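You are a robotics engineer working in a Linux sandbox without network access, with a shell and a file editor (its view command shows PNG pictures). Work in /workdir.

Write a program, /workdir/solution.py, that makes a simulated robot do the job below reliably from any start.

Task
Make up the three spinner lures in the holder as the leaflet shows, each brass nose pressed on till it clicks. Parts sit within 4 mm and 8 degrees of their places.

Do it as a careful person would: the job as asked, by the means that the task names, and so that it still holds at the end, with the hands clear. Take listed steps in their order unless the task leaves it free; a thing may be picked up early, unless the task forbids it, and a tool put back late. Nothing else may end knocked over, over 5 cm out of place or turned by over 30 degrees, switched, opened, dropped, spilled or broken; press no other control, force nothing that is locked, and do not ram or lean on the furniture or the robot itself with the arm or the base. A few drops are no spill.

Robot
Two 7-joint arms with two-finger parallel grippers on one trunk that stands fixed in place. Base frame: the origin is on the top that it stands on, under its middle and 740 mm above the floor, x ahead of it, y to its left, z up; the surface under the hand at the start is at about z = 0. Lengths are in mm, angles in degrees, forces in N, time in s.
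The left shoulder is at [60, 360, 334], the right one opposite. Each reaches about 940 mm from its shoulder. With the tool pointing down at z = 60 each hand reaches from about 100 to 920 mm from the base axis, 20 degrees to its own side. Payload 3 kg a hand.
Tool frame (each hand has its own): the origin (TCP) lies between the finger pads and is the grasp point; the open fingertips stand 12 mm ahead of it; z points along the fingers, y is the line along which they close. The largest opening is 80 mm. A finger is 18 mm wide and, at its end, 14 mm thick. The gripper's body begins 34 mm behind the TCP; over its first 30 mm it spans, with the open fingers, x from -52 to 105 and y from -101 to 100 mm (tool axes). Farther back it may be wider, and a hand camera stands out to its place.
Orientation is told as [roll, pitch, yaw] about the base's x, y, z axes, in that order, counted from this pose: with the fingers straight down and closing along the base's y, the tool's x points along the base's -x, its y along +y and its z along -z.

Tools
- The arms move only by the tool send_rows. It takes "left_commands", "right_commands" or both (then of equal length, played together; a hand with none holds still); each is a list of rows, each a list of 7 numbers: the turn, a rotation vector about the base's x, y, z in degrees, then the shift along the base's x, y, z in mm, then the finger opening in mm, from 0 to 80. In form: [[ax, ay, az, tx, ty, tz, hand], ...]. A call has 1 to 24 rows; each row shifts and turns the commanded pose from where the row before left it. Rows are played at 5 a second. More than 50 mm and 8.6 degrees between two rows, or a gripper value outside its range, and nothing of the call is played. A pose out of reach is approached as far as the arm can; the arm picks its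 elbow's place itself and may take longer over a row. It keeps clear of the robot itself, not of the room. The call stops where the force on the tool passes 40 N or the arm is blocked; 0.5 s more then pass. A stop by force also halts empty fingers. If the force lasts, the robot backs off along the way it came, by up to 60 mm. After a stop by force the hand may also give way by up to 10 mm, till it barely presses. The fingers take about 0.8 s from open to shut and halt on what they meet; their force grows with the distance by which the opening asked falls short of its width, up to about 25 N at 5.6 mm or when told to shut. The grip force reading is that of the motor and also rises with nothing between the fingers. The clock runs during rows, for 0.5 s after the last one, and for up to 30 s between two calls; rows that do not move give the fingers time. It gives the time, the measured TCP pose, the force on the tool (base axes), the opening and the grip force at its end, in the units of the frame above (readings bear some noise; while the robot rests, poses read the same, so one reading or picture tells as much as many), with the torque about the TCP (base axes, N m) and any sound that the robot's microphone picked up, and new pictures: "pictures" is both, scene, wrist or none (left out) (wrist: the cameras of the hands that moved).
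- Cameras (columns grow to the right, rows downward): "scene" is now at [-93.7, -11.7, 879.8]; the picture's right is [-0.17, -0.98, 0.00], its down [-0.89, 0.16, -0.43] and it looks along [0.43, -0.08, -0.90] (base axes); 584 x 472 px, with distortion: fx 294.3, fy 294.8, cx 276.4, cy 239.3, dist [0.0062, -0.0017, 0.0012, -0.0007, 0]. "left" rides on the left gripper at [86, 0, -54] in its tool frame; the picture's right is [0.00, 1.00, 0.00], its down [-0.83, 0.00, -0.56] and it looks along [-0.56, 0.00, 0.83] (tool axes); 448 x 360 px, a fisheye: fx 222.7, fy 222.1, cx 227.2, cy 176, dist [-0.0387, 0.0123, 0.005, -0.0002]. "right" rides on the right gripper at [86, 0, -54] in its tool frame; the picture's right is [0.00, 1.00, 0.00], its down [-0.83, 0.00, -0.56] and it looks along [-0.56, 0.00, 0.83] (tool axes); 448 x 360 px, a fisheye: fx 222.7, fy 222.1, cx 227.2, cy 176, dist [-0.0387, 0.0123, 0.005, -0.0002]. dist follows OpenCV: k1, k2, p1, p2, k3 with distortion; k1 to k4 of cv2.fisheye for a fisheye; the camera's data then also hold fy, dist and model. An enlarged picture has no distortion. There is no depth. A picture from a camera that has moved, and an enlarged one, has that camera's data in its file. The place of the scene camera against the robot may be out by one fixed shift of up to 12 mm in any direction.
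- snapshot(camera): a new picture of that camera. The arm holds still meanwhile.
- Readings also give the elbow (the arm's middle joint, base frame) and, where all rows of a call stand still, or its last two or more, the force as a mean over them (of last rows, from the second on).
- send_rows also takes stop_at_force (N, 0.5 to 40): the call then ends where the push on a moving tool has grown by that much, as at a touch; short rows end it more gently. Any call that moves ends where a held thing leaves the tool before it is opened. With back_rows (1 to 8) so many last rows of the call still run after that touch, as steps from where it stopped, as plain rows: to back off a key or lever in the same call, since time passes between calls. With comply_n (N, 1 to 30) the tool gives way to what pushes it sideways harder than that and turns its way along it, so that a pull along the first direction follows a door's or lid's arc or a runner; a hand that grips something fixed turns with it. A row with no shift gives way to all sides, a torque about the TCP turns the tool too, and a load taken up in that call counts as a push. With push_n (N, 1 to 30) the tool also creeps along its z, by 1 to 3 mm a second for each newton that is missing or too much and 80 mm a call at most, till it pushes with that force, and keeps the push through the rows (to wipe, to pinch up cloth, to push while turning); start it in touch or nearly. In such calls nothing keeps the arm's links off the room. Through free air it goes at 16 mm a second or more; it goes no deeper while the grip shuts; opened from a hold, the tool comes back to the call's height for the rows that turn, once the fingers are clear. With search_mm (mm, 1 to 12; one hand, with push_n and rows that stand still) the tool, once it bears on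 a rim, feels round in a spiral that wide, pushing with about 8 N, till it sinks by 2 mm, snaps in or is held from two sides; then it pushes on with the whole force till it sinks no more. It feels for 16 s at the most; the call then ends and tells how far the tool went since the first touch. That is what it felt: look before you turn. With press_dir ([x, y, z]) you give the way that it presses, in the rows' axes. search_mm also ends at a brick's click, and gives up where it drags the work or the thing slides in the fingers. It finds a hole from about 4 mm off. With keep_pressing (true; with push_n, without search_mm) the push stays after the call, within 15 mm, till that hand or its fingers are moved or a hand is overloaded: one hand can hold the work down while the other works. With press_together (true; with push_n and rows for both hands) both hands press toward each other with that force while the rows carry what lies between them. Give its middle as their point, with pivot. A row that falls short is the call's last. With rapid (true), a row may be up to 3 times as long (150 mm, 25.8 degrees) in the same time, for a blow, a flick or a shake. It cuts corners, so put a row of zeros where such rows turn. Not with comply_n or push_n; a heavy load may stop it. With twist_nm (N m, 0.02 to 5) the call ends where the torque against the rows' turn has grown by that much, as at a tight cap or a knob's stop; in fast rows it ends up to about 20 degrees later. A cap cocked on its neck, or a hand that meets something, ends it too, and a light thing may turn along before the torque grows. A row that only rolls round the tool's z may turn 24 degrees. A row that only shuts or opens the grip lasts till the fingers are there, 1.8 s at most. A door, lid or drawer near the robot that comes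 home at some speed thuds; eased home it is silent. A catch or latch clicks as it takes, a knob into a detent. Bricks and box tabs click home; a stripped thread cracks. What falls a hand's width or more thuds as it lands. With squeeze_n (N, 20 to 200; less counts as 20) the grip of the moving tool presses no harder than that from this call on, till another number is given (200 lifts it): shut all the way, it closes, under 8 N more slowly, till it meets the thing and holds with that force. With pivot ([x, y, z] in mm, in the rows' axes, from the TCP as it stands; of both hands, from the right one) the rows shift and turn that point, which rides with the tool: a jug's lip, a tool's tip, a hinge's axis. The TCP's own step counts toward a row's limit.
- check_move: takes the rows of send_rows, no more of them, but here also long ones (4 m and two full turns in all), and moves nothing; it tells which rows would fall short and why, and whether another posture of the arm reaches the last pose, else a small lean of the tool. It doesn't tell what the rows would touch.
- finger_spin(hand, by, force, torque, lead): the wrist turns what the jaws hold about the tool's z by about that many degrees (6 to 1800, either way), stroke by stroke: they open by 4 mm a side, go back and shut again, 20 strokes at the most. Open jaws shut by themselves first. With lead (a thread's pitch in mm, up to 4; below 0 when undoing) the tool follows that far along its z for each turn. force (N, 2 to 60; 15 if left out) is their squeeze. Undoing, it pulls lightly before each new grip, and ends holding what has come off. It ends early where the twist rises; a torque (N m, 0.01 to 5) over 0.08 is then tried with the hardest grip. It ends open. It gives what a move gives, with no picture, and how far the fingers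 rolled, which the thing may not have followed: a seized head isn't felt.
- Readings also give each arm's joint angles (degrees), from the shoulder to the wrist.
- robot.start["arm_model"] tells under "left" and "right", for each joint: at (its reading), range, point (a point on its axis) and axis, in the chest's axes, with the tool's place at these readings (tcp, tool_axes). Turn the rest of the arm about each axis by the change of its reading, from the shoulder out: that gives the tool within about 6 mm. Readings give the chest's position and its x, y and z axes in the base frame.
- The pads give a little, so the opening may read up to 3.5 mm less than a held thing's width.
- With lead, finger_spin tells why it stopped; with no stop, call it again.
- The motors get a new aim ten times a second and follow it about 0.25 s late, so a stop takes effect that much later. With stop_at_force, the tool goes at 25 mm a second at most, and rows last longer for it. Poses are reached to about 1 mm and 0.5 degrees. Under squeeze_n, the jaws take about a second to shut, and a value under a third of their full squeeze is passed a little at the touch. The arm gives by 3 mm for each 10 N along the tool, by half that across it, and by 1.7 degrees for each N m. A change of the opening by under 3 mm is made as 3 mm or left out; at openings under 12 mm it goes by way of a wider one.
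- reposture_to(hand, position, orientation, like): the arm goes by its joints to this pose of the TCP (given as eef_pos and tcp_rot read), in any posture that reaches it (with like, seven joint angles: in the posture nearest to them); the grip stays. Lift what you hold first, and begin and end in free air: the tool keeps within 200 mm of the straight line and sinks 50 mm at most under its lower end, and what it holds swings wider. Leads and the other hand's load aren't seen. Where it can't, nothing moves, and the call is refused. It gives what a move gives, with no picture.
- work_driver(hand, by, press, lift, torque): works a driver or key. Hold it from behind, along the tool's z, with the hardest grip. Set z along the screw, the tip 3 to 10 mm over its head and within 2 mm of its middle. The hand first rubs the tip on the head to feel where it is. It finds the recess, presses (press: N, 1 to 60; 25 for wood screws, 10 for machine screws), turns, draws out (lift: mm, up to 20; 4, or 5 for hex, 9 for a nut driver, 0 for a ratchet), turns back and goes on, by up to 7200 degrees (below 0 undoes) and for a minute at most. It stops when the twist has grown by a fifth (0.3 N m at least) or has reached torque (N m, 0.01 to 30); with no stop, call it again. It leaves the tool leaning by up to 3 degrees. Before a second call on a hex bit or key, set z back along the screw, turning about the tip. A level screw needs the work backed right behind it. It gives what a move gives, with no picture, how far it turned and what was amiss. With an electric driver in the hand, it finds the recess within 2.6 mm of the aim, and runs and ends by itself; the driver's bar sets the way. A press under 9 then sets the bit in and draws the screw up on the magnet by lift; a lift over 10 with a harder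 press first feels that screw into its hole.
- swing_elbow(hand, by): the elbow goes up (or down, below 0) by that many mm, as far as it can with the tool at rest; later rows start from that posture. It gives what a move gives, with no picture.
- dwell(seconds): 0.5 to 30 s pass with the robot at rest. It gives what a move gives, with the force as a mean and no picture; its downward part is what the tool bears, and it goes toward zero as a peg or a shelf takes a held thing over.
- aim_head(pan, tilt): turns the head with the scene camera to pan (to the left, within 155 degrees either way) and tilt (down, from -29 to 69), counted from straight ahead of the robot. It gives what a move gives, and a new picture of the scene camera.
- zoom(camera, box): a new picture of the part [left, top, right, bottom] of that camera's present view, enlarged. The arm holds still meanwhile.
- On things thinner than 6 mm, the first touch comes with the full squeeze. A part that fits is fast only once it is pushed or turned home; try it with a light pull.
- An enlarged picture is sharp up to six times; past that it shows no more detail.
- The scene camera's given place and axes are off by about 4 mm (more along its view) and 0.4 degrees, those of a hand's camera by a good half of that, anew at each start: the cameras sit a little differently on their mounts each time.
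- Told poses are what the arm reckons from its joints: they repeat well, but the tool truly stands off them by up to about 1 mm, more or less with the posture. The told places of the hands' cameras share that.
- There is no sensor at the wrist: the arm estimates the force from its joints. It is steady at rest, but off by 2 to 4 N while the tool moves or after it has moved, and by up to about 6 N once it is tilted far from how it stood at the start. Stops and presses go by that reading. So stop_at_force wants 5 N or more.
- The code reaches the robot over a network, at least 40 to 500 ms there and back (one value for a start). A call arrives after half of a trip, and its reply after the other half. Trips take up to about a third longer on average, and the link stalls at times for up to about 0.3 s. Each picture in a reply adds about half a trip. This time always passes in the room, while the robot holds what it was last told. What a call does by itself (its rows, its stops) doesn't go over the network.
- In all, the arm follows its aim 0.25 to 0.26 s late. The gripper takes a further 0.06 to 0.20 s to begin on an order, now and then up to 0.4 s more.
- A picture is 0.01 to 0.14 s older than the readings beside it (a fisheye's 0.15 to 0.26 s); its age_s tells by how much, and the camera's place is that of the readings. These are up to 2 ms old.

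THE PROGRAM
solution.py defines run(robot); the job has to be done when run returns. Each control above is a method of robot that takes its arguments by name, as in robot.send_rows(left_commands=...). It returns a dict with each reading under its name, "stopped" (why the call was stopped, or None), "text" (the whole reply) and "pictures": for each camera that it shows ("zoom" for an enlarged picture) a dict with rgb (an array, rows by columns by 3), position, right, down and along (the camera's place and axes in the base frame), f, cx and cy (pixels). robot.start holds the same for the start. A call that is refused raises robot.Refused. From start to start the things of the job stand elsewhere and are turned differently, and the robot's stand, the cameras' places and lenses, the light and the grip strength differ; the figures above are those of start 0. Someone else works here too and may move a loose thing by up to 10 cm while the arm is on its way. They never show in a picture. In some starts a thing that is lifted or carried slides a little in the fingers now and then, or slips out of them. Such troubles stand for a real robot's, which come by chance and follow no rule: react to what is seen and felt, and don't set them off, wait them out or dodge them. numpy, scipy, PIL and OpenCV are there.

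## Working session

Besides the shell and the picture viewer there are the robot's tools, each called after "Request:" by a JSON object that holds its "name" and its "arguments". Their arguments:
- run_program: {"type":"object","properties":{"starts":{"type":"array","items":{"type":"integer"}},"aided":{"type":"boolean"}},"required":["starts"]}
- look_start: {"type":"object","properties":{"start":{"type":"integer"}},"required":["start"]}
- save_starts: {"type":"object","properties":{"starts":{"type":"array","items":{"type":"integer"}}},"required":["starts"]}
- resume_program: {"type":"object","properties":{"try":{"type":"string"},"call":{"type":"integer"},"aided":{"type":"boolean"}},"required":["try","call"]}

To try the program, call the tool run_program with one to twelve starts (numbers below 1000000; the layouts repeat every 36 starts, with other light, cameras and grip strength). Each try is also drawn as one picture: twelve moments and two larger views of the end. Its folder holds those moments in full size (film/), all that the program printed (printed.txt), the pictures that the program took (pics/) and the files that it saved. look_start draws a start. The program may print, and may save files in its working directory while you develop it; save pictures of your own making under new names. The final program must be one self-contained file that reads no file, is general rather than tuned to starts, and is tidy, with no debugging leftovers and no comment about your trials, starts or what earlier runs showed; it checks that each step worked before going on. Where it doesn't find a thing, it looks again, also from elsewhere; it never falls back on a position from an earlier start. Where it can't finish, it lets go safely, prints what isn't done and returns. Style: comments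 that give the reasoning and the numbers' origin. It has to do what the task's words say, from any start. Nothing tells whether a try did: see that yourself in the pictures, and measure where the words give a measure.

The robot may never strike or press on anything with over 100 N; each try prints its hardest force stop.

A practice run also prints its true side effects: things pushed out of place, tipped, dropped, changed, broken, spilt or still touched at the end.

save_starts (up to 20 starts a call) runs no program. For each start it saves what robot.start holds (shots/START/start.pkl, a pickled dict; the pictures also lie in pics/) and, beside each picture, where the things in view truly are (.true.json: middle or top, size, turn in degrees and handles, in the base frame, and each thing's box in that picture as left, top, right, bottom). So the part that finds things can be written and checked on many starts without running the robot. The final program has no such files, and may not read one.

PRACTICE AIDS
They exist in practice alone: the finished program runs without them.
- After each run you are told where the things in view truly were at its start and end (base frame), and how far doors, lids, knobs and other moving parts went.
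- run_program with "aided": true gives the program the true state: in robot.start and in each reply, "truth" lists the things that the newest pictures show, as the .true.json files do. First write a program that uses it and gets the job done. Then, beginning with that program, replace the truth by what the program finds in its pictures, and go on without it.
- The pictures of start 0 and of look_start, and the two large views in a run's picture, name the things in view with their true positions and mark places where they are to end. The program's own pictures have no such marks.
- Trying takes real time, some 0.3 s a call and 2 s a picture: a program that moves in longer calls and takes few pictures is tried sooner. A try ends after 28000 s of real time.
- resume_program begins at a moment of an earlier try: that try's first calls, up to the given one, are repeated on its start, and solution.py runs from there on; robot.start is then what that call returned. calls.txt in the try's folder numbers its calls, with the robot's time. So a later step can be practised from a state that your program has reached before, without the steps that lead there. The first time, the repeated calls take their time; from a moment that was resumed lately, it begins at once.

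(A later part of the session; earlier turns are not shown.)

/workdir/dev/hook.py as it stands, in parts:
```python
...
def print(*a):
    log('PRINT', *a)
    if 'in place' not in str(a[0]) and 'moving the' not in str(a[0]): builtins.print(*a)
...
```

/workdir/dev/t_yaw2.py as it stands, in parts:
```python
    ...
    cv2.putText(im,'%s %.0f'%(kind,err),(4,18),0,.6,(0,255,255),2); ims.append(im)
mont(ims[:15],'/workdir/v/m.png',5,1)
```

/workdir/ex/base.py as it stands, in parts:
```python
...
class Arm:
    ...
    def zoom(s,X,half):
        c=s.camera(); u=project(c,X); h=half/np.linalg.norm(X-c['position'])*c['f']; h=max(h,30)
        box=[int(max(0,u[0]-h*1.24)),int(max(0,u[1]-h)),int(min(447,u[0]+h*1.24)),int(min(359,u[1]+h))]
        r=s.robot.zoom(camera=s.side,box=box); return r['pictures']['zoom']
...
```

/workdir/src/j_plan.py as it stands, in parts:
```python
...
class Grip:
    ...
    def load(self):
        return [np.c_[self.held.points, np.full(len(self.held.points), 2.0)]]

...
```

View /workdir/runs/050_start21/film.png

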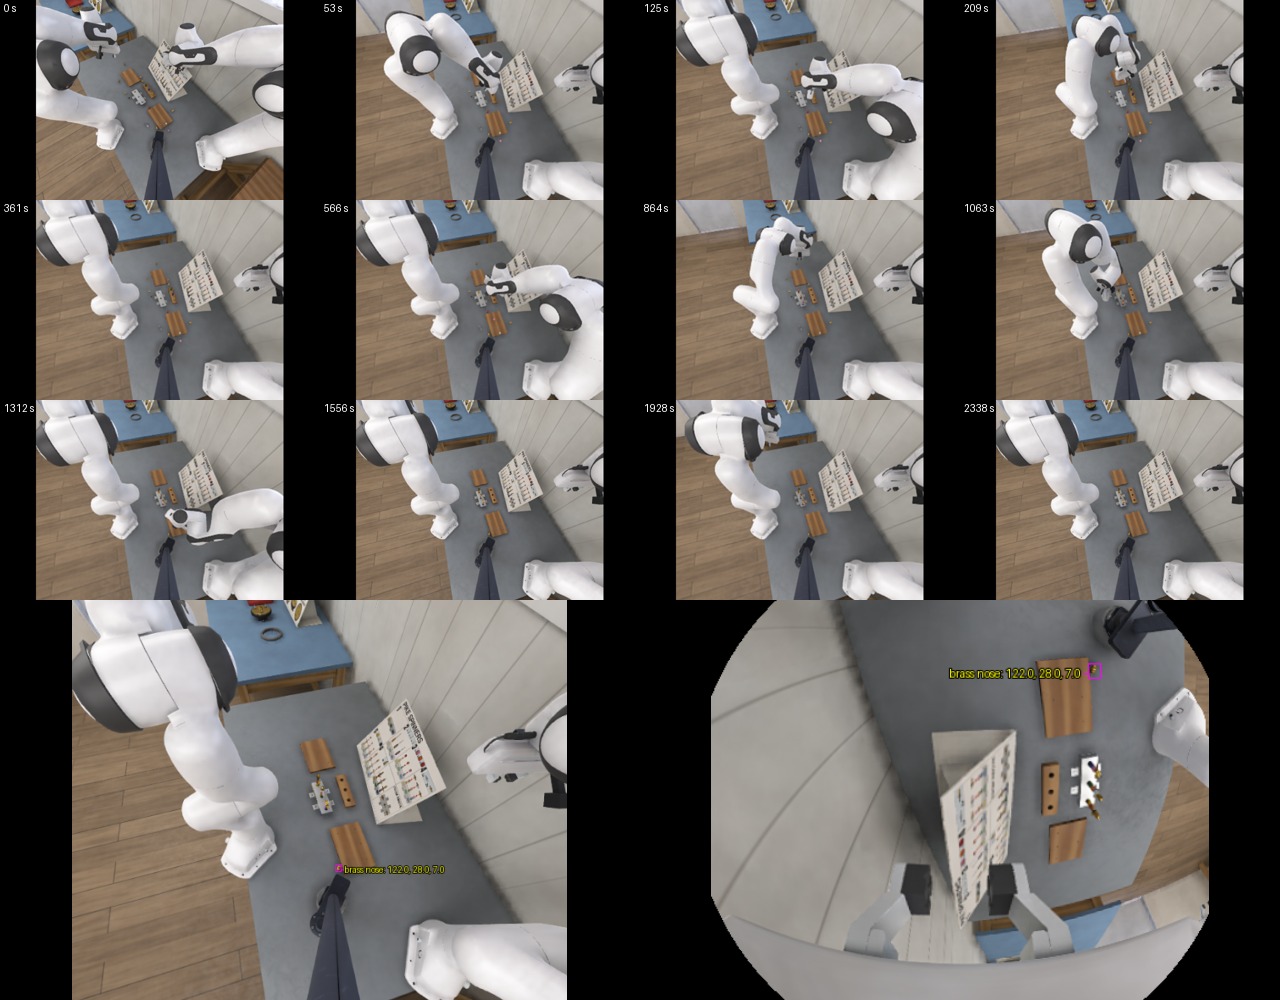

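```bash
cd /workdir; ls runs/050_start21/pics | head -50; head -c 1500 runs/050_start21/calls.txt; nproc; uptime; cat src/g_bench.py | sed -n 1,110p
```

```text
000_left.json
000_left.png
000_right.json
000_right.png
000_scene.json
000_scene.png
011_scene.json
011_scene.png
012_zoom.json
012_zoom.png
013_zoom.json
013_zoom.png
014_zoom.json
014_zoom.png
015_zoom.json
015_zoom.png
016_zoom.json
016_zoom.png
017_zoom.json
017_zoom.png
018_zoom.json
018_zoom.png
019_zoom.json
019_zoom.png
020_zoom.json
020_zoom.png
022_zoom.json
022_zoom.png
027_zoom.json
027_zoom.png
030_zoom.json
030_zoom.png
034_zoom.json
034_zoom.png
039_zoom.json
039_zoom.png
041_zoom.json
041_zoom.png
044_zoom.json
044_zoom.png
053_zoom.json
053_zoom.png
055_zoom.json
055_zoom.png
058_zoom.json
058_zoom.png
060_zoom.json
060_zoom.png
063_zoom.json
063_zoom.png
1 1.7 s send_rows
2 3.6 s send_rows
3 5.3 s reposture_to
4 6.9 s reposture_to
5 9.0 s send_rows
6 10.9 s send_rows
7 12.8 s reposture_to
8 14.6 s reposture_to
9 16.2 s aim_head
10 16.8 s zoom
11 17.3 s zoom
12 17.9 s zoom
13 18.4 s zoom
14 19.0 s zoom
15 19.6 s zoom
16 20.1 s zoom
17 20.7 s zoom
18 21.2 s zoom
19 21.8 s zoom
20 33.2 s reposture_to
21 35.8 s reposture_to
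22 38.0 s reposture_to
23 38.4 s zoom
24 41.0 s reposture_to
25 41.4 s zoom
26 43.1 s reposture_to
27 45.5 s reposture_to
28 45.9 s zoom
29 50.0 s reposture_to
30 53.5 s reposture_to
31 54.8 s reposture_to
32 55.2 s zoom
33 57.4 s reposture_to
34 57.8 s zoom
35 60.2 s reposture_to
36 60.6 s zoom
37 63.5 s reposture_to
38 65.9 s reposture_to
39 68.8 s reposture_to
40 70.8 s reposture_to
41 72.6 s reposture_to
42 74.4 s reposture_to
43 74.8 s zoom
44 77.0 s reposture_to
45 77.4 s zoom
46 80.3 s reposture_to
47 80.7 s zoom
48 83.6 s reposture_to
49 83.9 s zoom
50 86.9 s reposture_to
51 87.2 s zoom
52 90.2 s reposture_to
53 90.5 s zoom
54 98.4 s reposture_to
55 100.1 s reposture_to
56 101.5 s send_rows
57 101.9 s zoom
58 103.7 s send_rows
59 104.1 s zoom
60 107.8 s reposture_to
61 109.3 s send_rows
62 109.7 s zoom
63 111.5 s send_rows
64 111.9 s zoom
65 114.9 s reposture_to
66 116.3 s send_rows
67 116.7 s zoom
68 118.6 s send_rows
69 118.9 s zoom
70 124.7 s reposture_to
71 127.5 s reposture_to
72 129.4 s reposture_to
73 130.8 s send_rows
74 131.2 s zoom
75 133.1 s send_rows
76 133.4 s zoom
77 138.1 s reposture_to
2
 00:29:25 up 20:55,  0 users,  load average: 0.04, 0.10, 0.22
# ---------------------------------------------------------------------------------------------
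# The bench
# ---------------------------------------------------------------------------------------------

def best_rectangle(image, length, width):
    """Column, row and turn of the rectangle (in pixels) that stands out most from its border."""
    reach = int(np.hypot(length, width) / 2) + 8
    x, y = np.meshgrid(*[np.arange(-reach, reach + 1.0)] * 2)
    best = []
    for yaw in range(-90, 90, 3):
        edge = beside(block((0, 0), yaw, length, width, 0), np.dstack([x, y]))
        inner, border = edge < 0, (edge > 0) & (edge < 6)
        scores = cv2.filter2D(image, -1, (inner / inner.sum() - border / border.sum()).astype(np.float32))
        _, score, _, (column, row) = cv2.minMaxLoc(scores)
        best.append((score, column, row, yaw))
    return max(best)[1:]


def paint(image, colours):
    """1 where the image has one of the bodies' colours."""
    hue, saturation, _ = cv2.split(cv2.cvtColor(np.float32(image), cv2.COLOR_RGB2HSV))
    # Yellow lies 18 degrees of hue from the wood; nothing comes near green or blue.
    return np.float32(np.any([(np.abs(hue - TINTS[colour][0]) < (9 if colour == "yellow" else 30))
                              & (saturation > TINTS[colour][1] / 2) for colour in colours], axis=0))


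def shadow(obstacle, eye, z):
    """Points that span what an obstacle hides from a camera, on the level z."""
    x, y, cos, sin, half_length, half_width, top, rounding, bottom = obstacle
    corners = cuboid(2 * half_length, 2 * half_width, top - bottom) @ [[cos, sin, 0], [-sin, cos, 0], [0, 0, 1]]
    corners = (corners[:, None] + circle(rounding + 2, bottom, (x, y), sides=12)).reshape(-1, 3)
    corners[:, 2] = np.minimum(corners[:, 2], 0.7 * eye[2])
    return eye + (corners - eye) * (eye[2] - z) / (eye[2] - corners[:, 2:])


class Bench:
    """Where the large things stand. `inward` points at the wall, `along` runs beside it."""

    def __init__(self, robot):
        self.robot = robot
        # The robot stands on the bench at 45 degrees to the wall, its head turned to the work.
        self.side = 1 if robot.start["head pan, tilt"][0] < 0 else -1
        self.inward, self.along = heading(45 * self.side), heading(-45 * self.side)
        self.camera_error = np.zeros(6)
        self.tiles, self.boards, self.holder, self.rack, self.leaflet = [], [], None, None, None

    def spot(self, inward, along, z=0.0):
        return np.multiply.outer(inward, self.inward) + np.multiply.outer(along, self.along) + z * UP

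    def photograph(self):
        """Cover the reach of both arms with enlarged pictures of the head camera."""
        whole = Picture(self.robot.aim_head(pan=-30 * self.side, tilt=62)["pictures"]["scene"])
        boxes = [whole.box_round(self.spot(inward, along), 175) for inward in (-20, 260) for along in range(-100, 900, 230)]
        self.tiles = [Picture(self.robot.zoom(camera="scene", box=box)["pictures"]["zoom"]) for box in boxes]

    @property
    def pictures(self):
        return [tile.corrected(self.camera_error) for tile in self.tiles]

    def uncorrected(self, place):
        """Where something that is seen at the place would be seen without the camera's correction."""
        raw, picture = self.tiles[0], self.pictures[0]
        return raw.eye + raw.axes @ picture.axes.T @ (place - picture.eye)

    def top_view(self, pictures, pitch, z, obstacles=()):
        """The pictures joined into a view from above, with the grey of the bench as 1 in each colour.

        Returns the view, where it is known, and the places of its pixels. What the obstacles hide
        is left out.
        """
        points = self.spot(*np.meshgrid(np.arange(-240, 500, pitch), np.arange(-220, 980, pitch), indexing="ij"), z)
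        view, known = np.ones(points.shape, np.float32), np.zeros(points.shape[:2], bool)
        for picture in pictures:
            colours, inside = picture.sample(points)
            colours, inside = colours + np.float32(8), inside.astype(np.uint8)
            for obstacle in obstacles:
                hidden = (shadow(obstacle, picture.eye, z) - points[0, 0]) @ np.c_[self.along, self.inward] / pitch
                cv2.fillConvexPoly(inside, cv2.convexHull(np.round(hidden).astype(np.int32)), 0)
            shared, new = (inside > 0) & known, (inside > 0) & ~known
            if new.any():
                # Each picture has an exposure of its own.
                ratios = view[shared] / colours[shared] if shared.sum() > 100 else 1 / colours[new]
                view[new] = colours[new] * np.median(ratios, axis=0)
                known |= new
        if known.any():
            view[known] /= np.median(view[known], axis=0)
        return view, known, points

    def map(self):
        """Find the leaflet, the holder, the two boards and the rack."""
        pitch = 2.0
        view, _, points = self.top_view(self.pictures, pitch, 6)
        inward = points @ self.inward
        light = cv2.blur(view.min(axis=2), (3, 3))
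        wood = (view[..., 0] > 1.5 * view[..., 2]).astype(np.float32)

        count, labels, stats, _ = cv2.connectedComponentsWithStats(((light > 1.3) & (inward > 200)).astype(np.uint8))
        paper = labels == 1 + np.argmax(stats[1:, cv2.CC_STAT_AREA]) if count > 1 else labels < 0
        if paper.sum() * pitch ** 2 < 8000:
            raise Setback("the leaflet is not to be seen")
        # Its foot is the longest side of its outline that faces the robot.
        hull = cv2.approxPolyDP(cv2.convexHull(cv2.findNonZero(paper.astype(np.uint8))), 2, True)[:, 0]
        sides = [(a, b) for a, b in zip(hull, np.roll(hull, -1, axis=0)) if b[0] > a[0]]
        a, b = (points[row, column] for column, row in max(sides, key=lambda ends: ends[1][0] - ends[0][0]))
        self.leaflet = at_height((a + b) / 2, 0), unit(b - a)
        behind = (points - self.leaflet[0]) @ self.behind_leaflet > -6

        def find(shape, image, candidates=1):
            fits = []
            for _ in range(candidates):
```

```bash
cd /workdir; sed -n 110,219p src/g_bench.py; cat src/d_arm.py | sed -n 1,215p; cat dev/lib.py
```

```text
            for _ in range(candidates):
                column, row, yaw = best_rectangle(image, *np.ptp(shape.points, axis=0)[:2] / pitch)
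                direction = np.cos(np.radians(yaw)) * self.along + np.sin(np.radians(yaw)) * self.inward
                fits.append(self.measure(Fit(shape, at_height(points[row, column], 0), turn(yaw_of(direction) * UP))))
                image[beside(self.outline(fits[-1]), points) < 4] = image.min()
            fit = max(fits, key=lambda fit: fit.share)
            if fit.share < 0.35:
                raise Setback(f"the {shape.name} is not to be seen")
            return fit

        if self.holder is None:
            # The steel is 1.3 to 1.6 times as bright as the bench. The leaflet and the arms are brighter still.
            white = behind | (inward < -40) | (np.hypot(points[..., 0] - 60, np.abs(points[..., 1]) - 360) < 200)
            self.holder = find(HOLDER, np.where(white, 1, np.clip(light, 1, 1.4)), candidates=3)
        wood[behind] = 0
        self.boards = [find(BOARD, wood) for _ in range(2)]
        self.rack = find(RACK, wood)

    def measure(self, guess):
        """Fit a thing that stands flat on the bench in the head camera's pictures."""
        pictures = sorted(self.pictures, key=lambda p: np.abs(p.project(guess.middle) - np.array(p.rgb.shape[1::-1]) / 2).max())[:2]
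        guesses = [replace(guess, axes=turn(yaw * UP) @ guess.axes) for yaw in (-3, -1.5, 0, 1.5, 3)]
        return refine(scan(guesses, pictures, lattice(18, 1), blur=1.5)[0], pictures, (3, 3, 0), (0, 0, 2))

    @property
    def behind_leaflet(self):
        return self.side * np.cross(UP, self.leaflet[1])

    @staticmethod
    def outline(fit):
        return block(fit.place, yaw_of(fit.axes[:, 0]), *np.ptp(fit.shape.points, axis=0))

    def ground(self, place):
        return BOARD_TOP * any(beside(self.outline(board), place) < 0 for board in self.boards)

    def robot_parts(self):
        """The wall, the arms' bases and the head's mast, as the cameras show them."""
        things = [block(self.spot(1050, 0), yaw_of(self.inward), 1000, 4000, 2000)]
        for y in (-360, 360):
            things += [post((60, y), 95, 420), block((-30, y), 0, 130, 190, 20)]
        # The mast's foot is overhung by a bar with a round rear end. From there it leans back by 32 in 146.
        things += [post((0, 0), 49.5, 80), block((-15, 0), 0, 160, 42, 105, 6, bottom=76), block((-80, 0), 0, 0, 0, 112, 43, bottom=76)]
        return things + [block((-32 * k - 16, 0), 0, 32, 0, 250 + 146 * k, 24, bottom=104 + 146 * k) for k in range(6)]

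    def tall_things(self):
        """All that stands up from the bench, but for the boards."""
        if self.leaflet is None:
            # Not mapped yet: keep above the leaflet's height everywhere.
            return self.robot_parts() + [block(self.spot(250, 450), yaw_of(self.along), 1000, 700, 270)]
        things = self.robot_parts() + [self.outline(self.holder), self.outline(self.rack)]
        yaw = yaw_of(self.holder.axes[:, 0])
        for x in (-30, 30):
            # The holder's four lugs, with their bolts.
            things.append(block(self.holder.place + x * self.holder.axes[:, 0], yaw, 24, 92, 4))
            things += [post(self.holder.place + self.holder.axes @ [x, y, 0], 5, 6.5) for y in (-35, 35)]
        return things + self.tent()

    def tent(self):
        """The leaflet is a tent 420 wide, 193 deep and 265 high."""
        foot, direction = self.leaflet
        return [block(foot + 96 * self.behind_leaflet, yaw_of(direction), 430, 197 - z * 193 / 265, z + 26.5)
                for z in np.arange(0, 265, 26.5)]

    def obstacles(self):
        things = self.tall_things()
        for board in self.boards:
            things.append(self.outline(board))
            things += [post(board.place + board.axes @ [x, y, 0], 2, 18) for x in (-62, 0, 62) for y in (-36, 36)]
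        return things

    def patches(self, pictures, colours):
        """Places where any of the colours covers as much as half a body does, the largest first."""
        pitch = 2.0
        view, known, points = self.top_view(pictures, pitch, 20, self.robot_parts() + self.tent())
        strength = cv2.GaussianBlur(paint(view, colours) * known, (0, 0), 8 / pitch)
        peaks = (strength == cv2.dilate(strength, np.ones((21, 21)))) & (strength > 0.25)
        return points[peaks][np.argsort(-strength[peaks])]

    def blobs(self, pictures, standing):
        """Places where something the size of a part stands out, with its strength, the plainest first.

        `standing` holds further obstacles that are to be left out of the pictures.
        """
        pitch = 1.5
        view, known, points = self.top_view(pictures, pitch, 8, self.tall_things() + standing)
        tone = np.log(cv2.GaussianBlur(view, (0, 0), 0.5))
        # What is hidden is taken for bare bench, as bright as the bench near by.
        bare = (known & (np.abs(tone[..., 0] - tone[..., 2]) < 0.15)).astype(np.float32)
        near = cv2.blur(tone * bare[..., None], (61, 61)) / (cv2.blur(bare, (61, 61))[..., None] + 1e-3)
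        tone = np.where(known[..., None], tone, near)
        # Channels: brightness, and two of hue, which no shadow changes.
        tone = cv2.transform(tone, np.array([[0.6, 0.6, 0.6], [1.4, 0, -1.4], [0.8, -1.6, 0.8]]))
        # A part differs from what lies round it in every direction; the edge of a board does not.
        yaws = [*range(0, 360, 20), *(yaw_of(board.axes[:, 0]) + k for board in self.boards for k in (0, 90, 180, 270))]
        contrast = np.full(known.shape, 0.6, np.float32)
        for yaw in yaws:
            differences = []
            for distance in (17, 30):
                column, row = distance / pitch * heading(yaw) @ np.c_[self.along, self.inward]
                step = tone - cv2.warpAffine(tone, np.float32([[1, 0, -column], [0, 1, -row]]), known.shape[::-1],
                                             borderMode=cv2.BORDER_REPLICATE)
                # Shadows take away up to about a quarter of the light.
                step[..., 0] = np.maximum(np.maximum(step[..., 0], 0), -0.7 * step[..., 0] - 0.25)
                differences.append(np.sqrt(cv2.transform(step ** 2, np.ones((1, 3)))))
            contrast = np.minimum(contrast, np.maximum(*differences))
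        strength = cv2.GaussianBlur(np.maximum(contrast - 0.07, 0) * known, (0, 0), 4.5 / pitch)
        peaks = (strength == cv2.dilate(strength, np.ones((11, 11)))) & (strength > 0.05)
        return sorted(zip(strength[peaks], points[peaks]), key=lambda peak: -peak[0])


# ---------------------------------------------------------------------------------------------
# The arms
# ---------------------------------------------------------------------------------------------

# The most that each joint turns in one call. Short stretches pin the robot's own path to the checked one.
STRIDE = np.array([35, 30, 40, 35, 70, 60, 110])


class Kinematics:
    """An arm's joints, from the robot's own model. All methods work on many postures at once."""

    def __init__(self, start, side):
        model = start["arm_model"][side]
        chest, origin = np.array(start["chest axes"]).T, np.array(start["chest position"])
        self.at, self.limits = np.array(model["at"]), np.array(model["range"])
        self.points = np.array(model["point"]) @ chest.T + origin
        self.axes = unit(np.array(model["axis"]) @ chest.T)
        self.tcp = chest @ model["tcp"] + origin
        self.tool = chest @ np.array(model["tool_axes"]).T
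        self.crosses = [np.cross(np.eye(3), axis) for axis in self.axes]

    def forward(self, postures):
        """Tool places and axes, and a point on each joint's axis with that axis."""
        rotation, shift = np.tile(np.eye(3), (len(postures), 1, 1)), np.zeros((len(postures), 3))
        points, axes = [], []
        for point, axis, cross, angle in zip(self.points, self.axes, self.crosses, np.radians(postures - self.at).T):
            points.append(rotation @ point + shift)
            axes.append(rotation @ axis)
            angle = angle[:, None, None]
            rotation = rotation @ (np.eye(3) + np.sin(angle) * cross + (1 - np.cos(angle)) * (cross @ cross))
            shift = points[-1] - rotation @ point
        return rotation @ self.tcp + shift, rotation @ self.tool, np.stack(points, 1), np.stack(axes, 1)

    def margins(self, postures):
        return np.minimum(postures - self.limits[:, 0], self.limits[:, 1] - postures)

    def refine(self, places, axes, postures):
        """Postures for the tool poses, from first guesses, and their strain (inf: out of reach).

        Damped least squares. The spare freedom keeps the joints off their limits and the elbow
        upright, for there the robot's own solver follows straight rows without swinging it.
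        """
        postures, lever, steps = np.array(postures, float), 300.0, 28
        for step in range(steps):
            place, tool, points, joint_axes = self.forward(postures)
            error = np.c_[places - place, lever * np.radians(turn_between(tool, axes))]
            miss = np.linalg.norm(error, axis=1)
            error *= (130 / np.maximum(miss, 130))[:, None]
            jacobian = np.concatenate([np.cross(joint_axes, place[:, None] - points), lever * joint_axes], axis=2)
            inverse = jacobian @ np.linalg.inv(np.swapaxes(jacobian, 1, 2) @ jacobian + 25 * np.eye(6))
            ease = 0.4 * np.sign(self.limits.mean(axis=1) - postures) * np.maximum(20 - self.margins(postures), 0)
            ease[:, 2:4] = postures[:, 2:4] * [-0.2, 0]
            ease *= step < steps - 5
            error -= np.radians(np.einsum("nj,njk->nk", ease, jacobian))
            postures += np.degrees(np.einsum("njk,nk->nj", inverse, error)) + ease
            postures = np.clip(postures, *self.limits.T)
        margins = self.margins(postures)
        strain = np.maximum(20 - margins, 0).sum(axis=1) + np.abs(postures) @ [0, 0, 0.3, 0, 0.04, 0, 0]
        # Straight rows need reach to spare. The elbow is stretched at 27 degrees, and 55 leave 20 mm;
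        # the wrist is stretched at 0.
        strain += np.maximum(75 - postures[:, 3], 0) + np.maximum(20 - postures[:, 5], 0)
        strain += 40 * (postures[:, 0] > 110)  # the way past the mast is long
        sound = (margins.min(axis=1) > 4) & (np.abs(postures[:, 2]) < 45) & (postures[:, 3] > 55)
        # A stretched wrist has to swing widely for a small move, unless it bends in the plane of the arm.
        sound &= postures[:, 5] > np.where(np.abs(postures[:, 4]) < 30, -5, 10)
        return postures, np.where((miss < 0.5) & sound, strain, np.inf)

    def solve(self, places, axes):
        """The least strained posture for each tool pose, and its strain."""
        places, axes, rolls = np.asarray(places), np.asarray(axes), (-160, -45, 70)
        guesses = np.repeat([[[0.0, 15, 0, 120, 0, 45, roll]] for roll in rolls], len(places), axis=1)
        guesses[..., 0] = self.axes[0, 2] * yaw_of((places - self.points[0]).T)
        postures, strain = self.refine(np.vstack([places] * len(rolls)), np.vstack([axes] * len(rolls)),
                                       guesses.reshape(-1, 7))
        best = strain.reshape(len(rolls), -1).argmin(axis=0) * len(places) + np.arange(len(places))
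        return postures[best], strain[best]

    def link_balls(self, postures):
        """Balls for the wrist and the outer half of the forearm, and their radii."""
        _, _, points, axes = self.forward(postures)
        elbow, wrist, pitch_axis = points[:, 3], points[:, 5], axes[:, 5]
        balls = [wrist + 35 * pitch_axis, wrist - 35 * pitch_axis, 0.75 * wrist + 0.25 * elbow, (wrist + elbow) / 2]
        return np.stack(balls, axis=1).astype(np.float32), np.full(len(balls), 70, np.float32)


@dataclass(eq=False)
class Pose:
    """A tool pose for an arm. `posture` holds the tool `rise` above it."""
    arm: "Arm"
    place: np.ndarray
    axes: np.ndarray
    rise: float
    posture: np.ndarray
    room: float  # the hand's clearance
    cost: float

    @property
    def price(self):
        """The cost, and more where a posture much like this one has gone wrong before."""
        return self.cost + self.surcharge(self.arm.shunned)

    def surcharge(self, postures):
        return sum(80 * np.exp(-np.sum((self.posture - other) ** 2) / 25 ** 2) for other in postures)

    def shun(self):
        self.arm.shunned.append(self.posture)


class Arm:
    """One arm with its hand and camera. It follows the commanded pose, as rows are relative to it."""

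    def __init__(self, robot, side, home, hub):
        """`home` is the posture it is parked in, `hub` a place where the hand is free to turn."""
        self.robot, self.side, self.home, self.hub = robot, side, np.array(home, float), hub
        self.joints = Kinematics(robot.start, side)
        self.base, self.home_place = self.joints.points[0], self.joints.forward(self.home[None])[0][0]
        self.heard, self.trail = [], []
        self.shunned, self.fruitless = [], []  # postures that went wrong, and those from which nothing was seen
        self.read(robot.start)
        self.aim, self.aim_axes, self.opening = self.place, self.axes, min(self.gap, 80.0)
        data = robot.start["pictures"].get(side) or robot.snapshot(camera=side)["pictures"][side]
        self.camera = Picture(data)
        self.mount = self.axes.T @ (self.camera.eye - self.place), self.axes.T @ self.camera.axes
        self.camera_error = np.zeros(6)

    def read(self, reply):
        side = self.side
        self.place = np.array(reply[f"{side}_eef_pos"], float)
        self.axes = Rotation.from_euler("xyz", reply[f"{side}_tcp_rot"], degrees=True).as_matrix() @ FINGERS_DOWN
        self.posture = np.array(reply[f"{side}_joint angles"], float)
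        self.force = np.array(reply[f"{side}_contact_force"], float)
        self.gap = reply[f"{side}_finger_gap"]
        self.stopped = reply.get("stopped")
        if reply.get("heard"):
            self.heard.append(str(reply["heard"]))

    def halt(self):
        """After a stop the robot takes the measured pose for the commanded one."""
        self.aim, self.aim_axes = self.place, self.axes
        if "left the tool" in (self.stopped or ""):
            raise Slipped("the part has slipped from the fingers")

    def rows(self, rows, **options):
        self.read(self.robot.send_rows(**{f"{self.side}_commands": np.asarray(rows, float).tolist()}, **options))

    def move(self, place, axes=None, step=30.0, touch=None, loaded=False):
        """Go straight to a pose and let the arm settle. False if a touch of `touch` N came first.

        A `loaded` arm is pressing on something, so it is not expected to arrive.
        """
        place, axes = np.array(place, float), self.aim_axes if axes is None else axes
        shift, rotation = place - self.aim, turn_between(self.aim_axes, axes)
        count = int(max(np.linalg.norm(shift) / step, np.linalg.norm(rotation) / 8)) + 1
        rows = [[*rotation / count, *shift / count, self.opening]] * count + [[0] * 6 + [self.opening]] * 2
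        for first in range(0, len(rows), 24):
            self.rows(rows[first:first + 24], **({"stop_at_force": touch} if touch else {}))
            if self.stopped:
                self.halt()
                if touch and "force" in self.stopped:
                    return False
                raise Setback(f"the {self.side} arm {self.stopped}")
        self.aim, self.aim_axes = place, axes
        astray = np.linalg.norm(self.place - place) > 3 or np.linalg.norm(turn_between(self.axes, axes)) > 2.5
        if astray and not loaded:
            self.halt()
            raise Setback(f"the {self.side} arm fell short")
        return True

    def trim(self, place):
        """Take up the half millimetre by which friction in the joints leaves the tool off its aim."""
        for _ in range(2):
            if level_distance(self.place, place) > 0.25 or abs(self.place[2] - place[2]) > 0.5:
                self.move(self.aim + place - self.place)

    def rise(self, z):
        """Go straight up to z, or as far as the arm can without swinging its elbow out."""
        places = np.linspace(self.place, at_height(self.place, z), 7)[1:]
        _, strain = self.joints.refine(places, np.array([self.axes] * 6), [self.posture] * 6)
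        if np.isfinite(strain).any():
            self.move(places[np.isfinite(strain)][-1], self.axes, step=10)

    def set_fingers(self, opening):
        self.opening = float(min(opening, 80))
        self.rows([[0] * 6 + [self.opening]] * 3)

    def rate(self, obstacles, places, axes, opening, rise=0.0, shifts=((0, 0, 0),)):
        """A Pose for each of the tool poses, to be come down on from `rise` above it.

        The cost grows with strain and tightness. It is inf where the arm cannot go, or the hand is
        not clear at each of the `shifts`, which are given in its own axes.
        """
        places, axes = np.reshape(places, (-1, 3)), np.reshape(axes, (-1, 3, 3))
        opening, rise = np.broadcast_to(opening, len(places)), np.broadcast_to(rise, len(places))
        postures, cost = np.zeros((len(places), 7)), np.full(len(places), np.inf)
        room = np.full(len(places), ROOMY)
        for shift in shifts:
            free = room >= TIGHT
            balls = hand_balls((places + axes @ shift)[free], axes[free], opening[free])
            room[free] = np.minimum(room[free], clearance(obstacles, *balls))
        free = room >= TIGHT
        if free.any():
            low, strain = self.joints.solve(places[free], axes[free])
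            postures[free], strain_above = self.joints.refine((places + np.outer(rise, UP))[free], axes[free], low)
            links, radii = self.joints.link_balls(low)
            least = np.minimum(room[free], clearance(obstacles, links, radii))
            # The robot keeps its wrist 210 to 230 from the other arm's shoulder.
            apart = level_distance(links.T, self.base * [1, -1, 1]).min(axis=0)
            strain = np.maximum(strain, strain_above) + np.interp(apart, (200, 215, 235), (250, 30, 0))
            cost[free] = np.where(least >= TIGHT, strain + 100 / np.maximum(least, TIGHT), np.inf)
        return [Pose(self, *values) for values in zip(places, axes, rise, postures, room, cost)]

    def stopovers(self, ends):
        """Postures to go by between two: above each end, on to the hub, drawn up high, and the way it came."""
        places, axes, _, _ = self.joints.forward(ends)
        raised = [places + lift * UP for lift in (50, 130, 230)]
import pickle,sys,glob,time,json,os
sys.path.insert(0,'/workdir/dev')
import numpy as np
from mont import mont
np.set_printoptions(precision=2,suppress=True,linewidth=170)
exec(''.join(open(f).read() for f in sorted(glob.glob('/workdir/src/*.py')))); exec(open('/workdir/dev/ov.py').read())
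def dec(d):
    p=object.__new__(Picture); p.rgb=cv2.imdecode(d['png'],1); p.eye,p.axes,p.focal,p.centre=d['eye'],d['axes'],d['focal'],d['centre']; p.fisheye=False; p.edge_maps={}; return p
class FakeRobot:
    Refused=RuntimeError
    def __init__(s,start): s.start=dict(start); s.start['pictures']={k:dict(rgb=np.zeros((360,448,3),np.uint8),position=[0,0,0],right=[1,0,0],down=[0,1,0],along=[0,0,1],f=222,cx=224,cy=180) for k in('left','right')}
def loadrun(d,cls=None):
    D=pickle.load(open(d+'/data.pkl','rb')); r=FakeRobot(D['start']); b=(cls or Bench)(r)
    b.tiles=[dec(t) for t in D['tiles']]; b.holder=Fit(HOLDER,*D['holder']); b.rack=Fit(RACK,*D['rack']); b.boards=[Fit(BOARD,*x) for x in D['boards']]; b.leaflet=D['leaf']
    return D,r,b
```

```bash
cd /workdir; cat > /tmp/n21.py <<'E'
import glob,json,numpy as np,cv2
fs=sorted(glob.glob('/workdir/runs/050_start21/pics/*zoom.json'))
P=np.array([122,28,7.])
out=[]
for f in fs:
    d=json.load(open(f)); e=np.array(d['position']); v=P-e
    z=v@d['along']
    if z<=0: continue
    u=d['f']*(v@d['right'])/z+d['cx']; w=d['f']*(v@d['down'])/z+d['cy']
    im=cv2.imread(f[:-5]+'.png')
    if 40<u<im.shape[1]-40 and 40<w<im.shape[0]-40: out.append((f,u,w,z,d['f']/z,im))
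for o in out: print(o[0][-15:],np.round(o[1:5],1))
sel=out[:3]+out[-5:]
t=[]
for f,u,w,z,s,im in sel:
    M=np.float32([[5/s,0,200-u*5/s],[0,5/s,200-w*5/s]]); a=cv2.warpAffine(im,M,(400,400)); cv2.putText(a,f[-14:-10],(5,20),0,.7,(0,255,255)); t.append(a)
while len(t)<8: t.append(t[-1]*0)
cv2.imwrite('/workdir/v/m.png',np.vstack([np.hstack(t[:4]),np.hstack(t[4:])]))
E
python3 /tmp/n21.py
```

```text
s/013_zoom.json [415.2 237.1 861.5   1.4]
s/018_zoom.json [ 53.8 337.1 861.5   1.4]
s/041_zoom.json [263.9 371.4 368.3   0.8]
s/044_zoom.json [ 70.6 302.  363.4   0.9]
s/104_zoom.json [227.9 238.6 140.6   5.8]
s/106_zoom.json [269.  234.8 141.1   5.8]
/1154_zoom.json [165.1 149.6 236.8   1.4]
/1183_zoom.json [162.5 107.2 168.2   2. ]
/1196_zoom.json [ 96.4  88.  277.    1.2]
s/218_zoom.json [165.9 399.8 225.2   3.6]
s/351_zoom.json [358.6 275.6 423.5   1.7]
s/481_zoom.json [185.1 195.1 454.6   1.5]
s/520_zoom.json [198.9 254.3 385.5   1.9]
s/622_zoom.json [146.1 370.2 390.6   2.3]
s/624_zoom.json [ 65.9 131.4 390.7   1.8]
s/633_zoom.json [155.6 398.2 391.3   1.9]
s/769_zoom.json [ 73.1 303.7 231.7   3.5]
s/771_zoom.json [242.1 302.8 231.7   3.5]
s/792_zoom.json [163.5 387.7 224.4   3.6]
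s/794_zoom.json [324.  383.6 225.1   3.6]
s/834_zoom.json [415.2 237.1 861.5   1.4]
s/839_zoom.json [ 53.6 337.1 861.5   1.4]
s/847_zoom.json [208.6 236.8 141.    5.8]
s/849_zoom.json [244.9 236.8 140.8   5.8]
s/856_zoom.json [415.2 237.1 861.5   1.4]
s/861_zoom.json [ 53.6 337.1 861.5   1.4]
s/879_zoom.json [206.2 237.9 140.4   5.8]
s/881_zoom.json [246.1 235.8 140.4   5.8]
s/888_zoom.json [415.2 237.1 861.5   1.4]
s/893_zoom.json [ 53.6 337.1 861.5   1.4]
s/914_zoom.json [182.  188.1 204.    1.6]
s/926_zoom.json [307.5  66.6 154.2   2.2]
```

View /workdir/v/m.png

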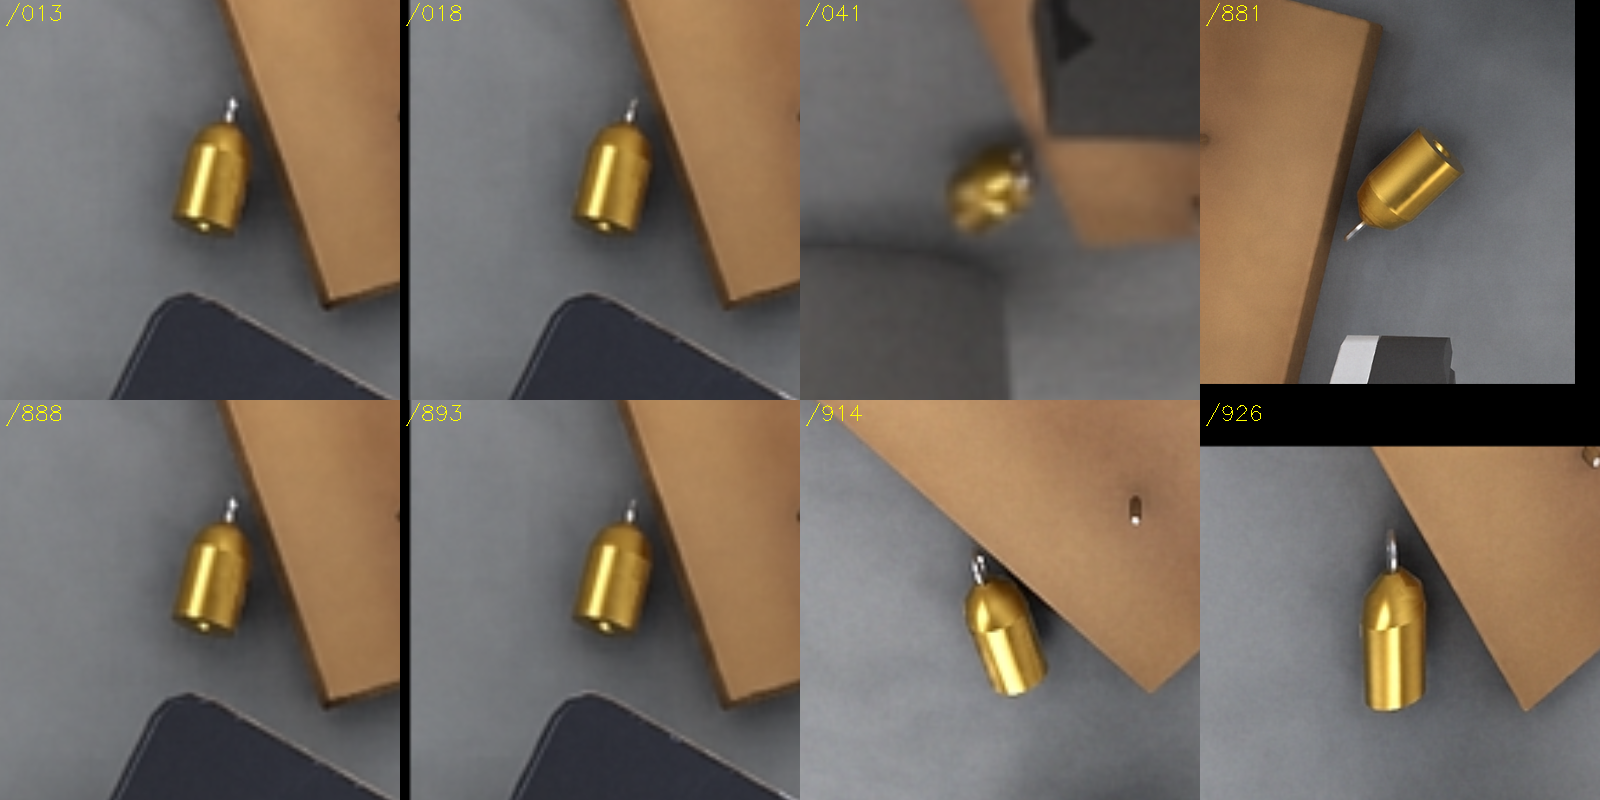

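```bash
cd /workdir; cat src/h_know.py; sed -n 1,120p src/i_scout.py
```

```text
# ---------------------------------------------------------------------------------------------
# Telling the parts apart
# ---------------------------------------------------------------------------------------------

SURE = 0.55  # a part that is there bears out 0.6 to 0.9 of its outline, clutter up to 0.45


def attitudes(shape, leaning):
    """Axes in which the shape rests on a flat top or, if `leaning`, against an edge as well."""
    # Each entry: roll about the shape's x, pitch about its y, and the yaws worth telling apart.
    if shape is PROPELLER:
        flat = [(0, 0, range(0, 180, 10)), (90, 0, range(0, 180, 10))]
        more = [(roll, pitch, range(0, 180, 10)) for roll, pitch in ((30, 0), (-30, 0))]
        more += [(roll, 18, range(0, 360, 10)) for roll in (0, 45, 90, 135)]
    elif shape is NOSE:
        flat = [(0, 0, range(0, 180, 15)), (0, 90, range(0, 360, 12))]
        more = [(0, pitch, range(0, 360, 12)) for pitch in (22, 45, 68, 112)]
    elif shape is BODY:
        flat = [(0, 0, [0])] + [(0, pitch, range(0, 360, 8)) for pitch in (30, 60, 90)]
        more = [(0, pitch, range(4, 360, 8)) for pitch in range(10, 120, 10)]
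    else:
        flat = [(0, 0, [0]), (0, 90, range(0, 180, 20))]
        more = [(0, pitch, range(0, 360, 30)) for pitch in (22, 45, 68)]
    return [turn(yaw * UP) @ turn([0, pitch, 0]) @ turn([roll, 0, 0])
            for roll, pitch, yaws in flat + (more if leaning else []) for yaw in yaws]


def recognise(pictures, place, shapes, obstacles, reach):
    """The best fit of any of the shapes with its middle within `reach` of the place, or None."""
    hidden = covered_by(obstacles, place)

    def guesses(shape, middle, leaning):
        return [Fit(shape, middle - axes @ shape.middle, axes) for axes in attitudes(shape, leaning)]

    fits = []
    for shape in shapes:
        # A part's middle may be anywhere from 5 above the bench to 7 above the holder, a body's to 20.
        middle, shifts = at_height(place, 17), lattice(reach, 1.2, range(-12, 29 if shape is BODY else 16, 3))
        shifts = shifts[~np.any([thing.holds(middle + shifts, -1) for thing in obstacles], axis=0)]
        for picture in pictures if shape is BODY else ():
            # Any straight edge bears out much of a body's outline, so its middle has to be on paint.
            painted = cv2.GaussianBlur(paint(picture.rgb, MARKS), (0, 0), 4 * picture.pixels_per_mm(place))
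            shifts = shifts[map_coordinates(painted, picture.project(middle + shifts).T[::-1], order=0) > 0.4]
        rough = scan(guesses(shape, middle, False), pictures, shifts, 1.2) if len(shifts) else []
        if rough and rough[0].share > 0.2:
            close = scan(guesses(shape, rough[0].middle, True), pictures, lattice(4, 0.8, range(-4, 5, 2)))
            upright = [guess for guess in (rough if shape is BODY else close[3:]) if guess.tilt < 1][:1]
            close = [refine(guess, pictures, (2, 2, 2), (12, 12, 12), hidden=hidden) for guess in close[:3] + upright]
            # A bead looks much the same from all sides; in doubt it stands as beads mostly do.
            fits.append(max(close, key=lambda fit: fit.share + 0.04 * (fit.tilt < 8)))
    # A straight edge or a hole's rim can pass for a part, but that part would lie half inside something.
    fits = [fit for fit in fits if fit.share > SURE and fit.length > 30
            and not any(thing.holds(fit.middle, 2) or thing.holds(fit.middle - 3 * UP, -3) for thing in obstacles)]
    if not fits:
        return None
    fit = max(fits, key=lambda fit: fit.evidence)
    if fit.shape not in (NOSE, BODY) and fit.tilt > 90:
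        fit = fit.turned(180 * fit.axes[:, 0])  # beads and propellers are alike at both ends
    if fit.shape is NOSE and fit.tilt < 8:
        # Fitted on its own, the eye tells which way it faces to some 2 degrees.
        eye = refine(replace(fit, shape=EYE), pictures, (0.5, 0.5, 0.5), (0, 0, 6), reach=0.4)
        fit = replace(fit, axes=eye.axes, place=fit.middle - eye.axes @ NOSE.middle)
    return coloured(settled(fit), pictures)


def find_standing(guesses, pictures, hidden, reach, heights=(0,), sway=1):
    """A thing that stands like a guess, give or take `sway` degrees, within `reach` and at one of the heights; or None."""
    rough = scan(guesses, pictures, lattice(reach, 0.8, heights), hidden=hidden)[0]
    fit = refine(rough, pictures, (2, 2, min(np.ptp(heights), 2)), (sway, sway, 5), hidden=hidden)
    return coloured(fit, pictures) if fit.share > SURE and fit.length > 15 else None


def find_hole(place, pictures):
    """The rim of the holder's hole that lies within 4 mm of the place, or None."""
    hole = refine(scan([Fit(HOLE, place, np.eye(3))], pictures, lattice(4, 0.5))[0], pictures, (2, 2, 0), (0, 0, 0))
    return hole if hole.share > 0.6 else None


def settled(fit):
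    """A fit that is all but upright or lying is exactly so, and rests on the nearest top."""
    for pitch in (0, 90):
        # The outline of a bead tells its tilt only to some 10 degrees.
        if abs(fit.tilt - pitch) < {BODY: 6, NOSE: 8}.get(fit.shape, 14):
            fit = fit.turned((fit.tilt - pitch) * unit(np.cross(fit.axes[:, 2], UP)))
    gaps = fit.points[:, 2].min() - LEVELS
    gap = gaps[np.abs(gaps).argmin()]
    return replace(fit, place=fit.place - gap * UP) if abs(gap) < 2.5 else fit


def tint_mismatch(rgb, surroundings, colour):
    """The squared distance from a colour, in units of what light and camera make it vary by."""
    rgb = np.asarray(rgb) + 4.0
    chroma = rgb / rgb.max() @ np.exp(2j * np.pi / 3 * np.arange(3))
    hue, saturation, brightness = TINTS[colour]
    return (saturation * abs(chroma) * (2 * np.sin((np.angle(chroma) - np.radians(hue)) / 2) / 0.07) ** 2
            + ((abs(chroma) - saturation) / 0.1) ** 2
            + (np.log(rgb.max() / (np.max(surroundings) + 4.0) / brightness) / 0.3) ** 2)


def coloured(fit, pictures):
    inner, outer = [], []
    for picture in pictures:
        mask = np.zeros(picture.rgb.shape[:2], np.uint8)
        for solid in PAINTED.get(fit.shape, fit.shape.solids):
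            pixels = picture.project(fit.place + solid @ fit.axes.T)
            cv2.fillConvexPoly(mask, cv2.convexHull(np.round(pixels).astype(np.int32)), 1)
        inner.append(picture.rgb[cv2.erode(mask, np.ones((5, 5))) > 0])
        outer.append(picture.rgb[mask == 0])
    grey = [[128, 128, 128]]  # stands in where the part lies outside the pictures
    inner, outer = (np.median(np.vstack([*pixels, grey]), axis=0) for pixels in (inner, outer))
    return replace(fit, mismatch={colour: tint_mismatch(inner, outer, colour) for colour in PALETTE[fit.shape]})


def footprints(fit):
    """Obstacles that stand for a part."""
    if fit.shape is BODY and fit.tilt < 20:
        # As thick as the body all the way up: a thin wire would pass between the hand's balls.
        wire = 90 * fit.axes[:, 2]
        return [block(fit.place + wire / 2, yaw_of(wire), np.hypot(*wire[:2]), 0, fit.points[:, 2].max(), 7.5)]
    things = []
    for points in [fit.place + solid @ fit.axes.T for solid in fit.shape.solids] if fit.shape is BODY else [fit.points]:
        middle, (length, width), yaw = cv2.minAreaRect(points[:, :2].astype(np.float32))
        rounding = 0.4 * min(length, width)
        things.append(block(middle, yaw, length - 2 * rounding, width - 2 * rounding, points[:, 2].max(), rounding, points[:, 2].min()))
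    return things


def camera_error(sightings, spread, slack, places, guess=(), views=0):
    """Solve for a camera's error (see Picture.corrected) from where things showed in its pictures.

    `sightings` holds (number of the view, picture, key, apparent place). places(unknowns) gives
    the true places by their keys, and `guess` starts those unknowns off. The error is expected to
    be as large as `spread`, and each of the `views` to be out by `slack` on its own.
    """
    def misfit(values):
        error, unknowns, shifts = np.split(values, [6, 6 + len(guess)])
        true, shifts = places(unknowns), shifts.reshape(-1, 3)
        misses = [(picture.corrected(error).project(true[key] + shifts[view]) - picture.project(apparent))
                  / picture.pixels_per_mm(apparent) for view, picture, key, apparent in sightings]
        return np.r_[error / spread, shifts.ravel() / slack, np.ravel(misses) / (slack / 3)]

    values = least_squares(misfit, np.r_[np.zeros(6), guess, np.zeros(3 * views)], loss="soft_l1", f_scale=2.0).x
    return values[:6], values[6:6 + len(guess)]


# ---------------------------------------------------------------------------------------------
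# Keeping track of where everything is
# ---------------------------------------------------------------------------------------------

@dataclass(eq=False)
class Lure:
    mark: int                                  # index into MARKS
    hole: np.ndarray                           # the middle of its rim
    parts: dict = field(default_factory=dict)  # what sits on it so far, by shape
    clicked: bool = False
    doubtful: bool = False                     # whether a part may have got onto it unseen
    trouble: str = ""                          # why the work on it was given up

    def has(self, shape):
        return shape in self.parts and (self.clicked or shape is not NOSE)


class Scout:
    """Knows the bench and the parts on it, and takes the arms there. One arm is out at a time."""

    def __init__(self, robot):
        self.bench = Bench(robot)
        near, far = ("right", "left")[::self.bench.side]
        # Parked like this, the arms are out of each other's way and of the head camera's view.
        self.arms = [Arm(robot, far, [32, -42, 0, 135, 0, 87, 0], self.bench.spot(130, 290, 250)),
                     Arm(robot, near, [-60, -10, 0, 125, 0, 65, 0], self.bench.spot(130, 560, 250))]
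        self.active = None
        self.parts, self.lures = [], []
        self.unsure = []     # obstacles for bodies that may stand about unmeasured
        self.blanks = []     # places where a close look found nothing
        self.clues = []      # places near which a part has gone missing
        self.sightings = []  # (place by a hand camera, place by the uncorrected head camera)

    def placed(self):
        return [fit for lure in self.lures for fit in lure.parts.values()]

    def obstacles(self, arm=None, without=()):
        """All that is known to stand about and, for an arm, all else that it must keep clear of."""
        things = self.bench.obstacles()
        things += [thing for fit in self.parts + self.placed() if fit not in without for thing in footprints(fit)]
        if arm:
            other, = set(self.arms) - {arm}
            things += [*self.unsure, post(other.base, 100, 750), post(other.home_place, 120, 900)]
        return things

    def park(self):
        if self.active:
            self.active.travel(self.obstacles(self.active), self.active.home)
            self.active = None

    def go(self, poses, load=()):
        """Bring an arm above the cheapest of the poses that it finds a way to, and return that."""
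        poses = [pose for pose in poses if np.isfinite(pose.cost)]
        for _ in range(min(len(poses), 6)):
            pose = min(poses, key=lambda pose: pose.price)
            if pose.arm is not self.active:
                self.park()
                self.active = pose.arm
            try:
                pose.arm.travel(self.obstacles(pose.arm), pose.posture, load)
                return pose
            except Slipped:
                raise
            except Setback:
                pose.shun()
                poses.remove(pose)
                if "force" in (pose.arm.stopped or ""):
                    # Something that is not on the map stands here, and the next way may meet it too.
                    pose.arm.rise(pose.arm.place[2] + 60)
                    raise
        raise Setback("no arm finds a way there")

    def viewpoints(self, arm, place, yaws, tilts, distances, spread, subject=None):
        """Poses that aim the hand camera at the place, dearer the more of it is hidden from them."""
        grid = np.array(list(itertools.product(yaws, tilts, distances)), float)
        axes = np.array([tool_axes(yaw, tilt) for yaw, tilt, _ in grid])
        poses = arm.rate(self.obstacles(arm), place - axes[:, :, 2] * grid[:, 2:], axes, arm.gap,
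                         shifts=[(0, y, 8) for y in np.linspace(-spread - 6, spread + 6, 5)])
        hidden, ring = covered_by(self.obstacles(without=[subject]), place), place + circle(9, 3, sides=6)[:6]
        for pose, (_, tilt, distance) in zip(poses, grid):
            if np.isfinite(pose.cost):
                eyes = [pose.place + pose.axes @ (arm.mount[0] + [0, side * spread, 0]) for side in (-1, 1)]
                pose.cost += 0.4 * distance + 0.2 * abs(tilt) + sum(60 * hidden(ring, eye).mean() for eye in eyes)
                pose.cost += 0.04 * np.abs(pose.posture - arm.posture).sum() + pose.surcharge(arm.fruitless)
        return poses

    def glance(self, place, reach, subject=None, like=None):
        """Two close pictures of a place, and the pose they were taken from.

        An arm's error changes with its posture, so what is to be gripped in the pose `like` is
        best measured from one much like it.
        """
        yaws = np.arange(0, 360, 30) + (yaw_of(like.axes[:, 1]) if like else 0)
        distances = (125, 175) if reach > 60 else (55, 85, 125, 175)  # from nearer, the fingers hide part of a wide field
        poses = [pose for arm in self.arms
                 for pose in self.viewpoints(arm, place, yaws, (-30, -15, 0, 15, 30, 45), distances, 28, subject)]
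        for pose in poses if like else ():
            pose.cost += 0.25 * np.abs(pose.posture - like.posture).sum() if pose.arm is like.arm else 120
        pose = self.go(poses)
        try:
            return pose.arm.look_twice(place, reach, 28), pose
        except Setback:
            pose.shun()
            raise

    def set_up(self):
        """Map the bench, set the cameras right on the holder and read its marks."""
        bench = self.bench
        if not bench.tiles:
            for arm in self.arms:
                arm.move(at_height(arm.place, max(arm.place[2], 400)), step=45)
                arm.set_fingers(30)
                arm.travel(bench.obstacles(), arm.home)
        self.park()
        bench.photograph()
        bench.holder = None
        bench.map()
        self.unsure = [block(bench.rack.place, yaw_of(bench.rack.axes[:, 0]), 2 * RACK_PITCH, 0, WIRE_TIP, 20)]
        apparent = bench.uncorrected(at_height(bench.holder.place, HOLDER_TOP))
        pictures = [picture for arm in self.arms[::-1] for picture in self.calibrate(arm)]
```

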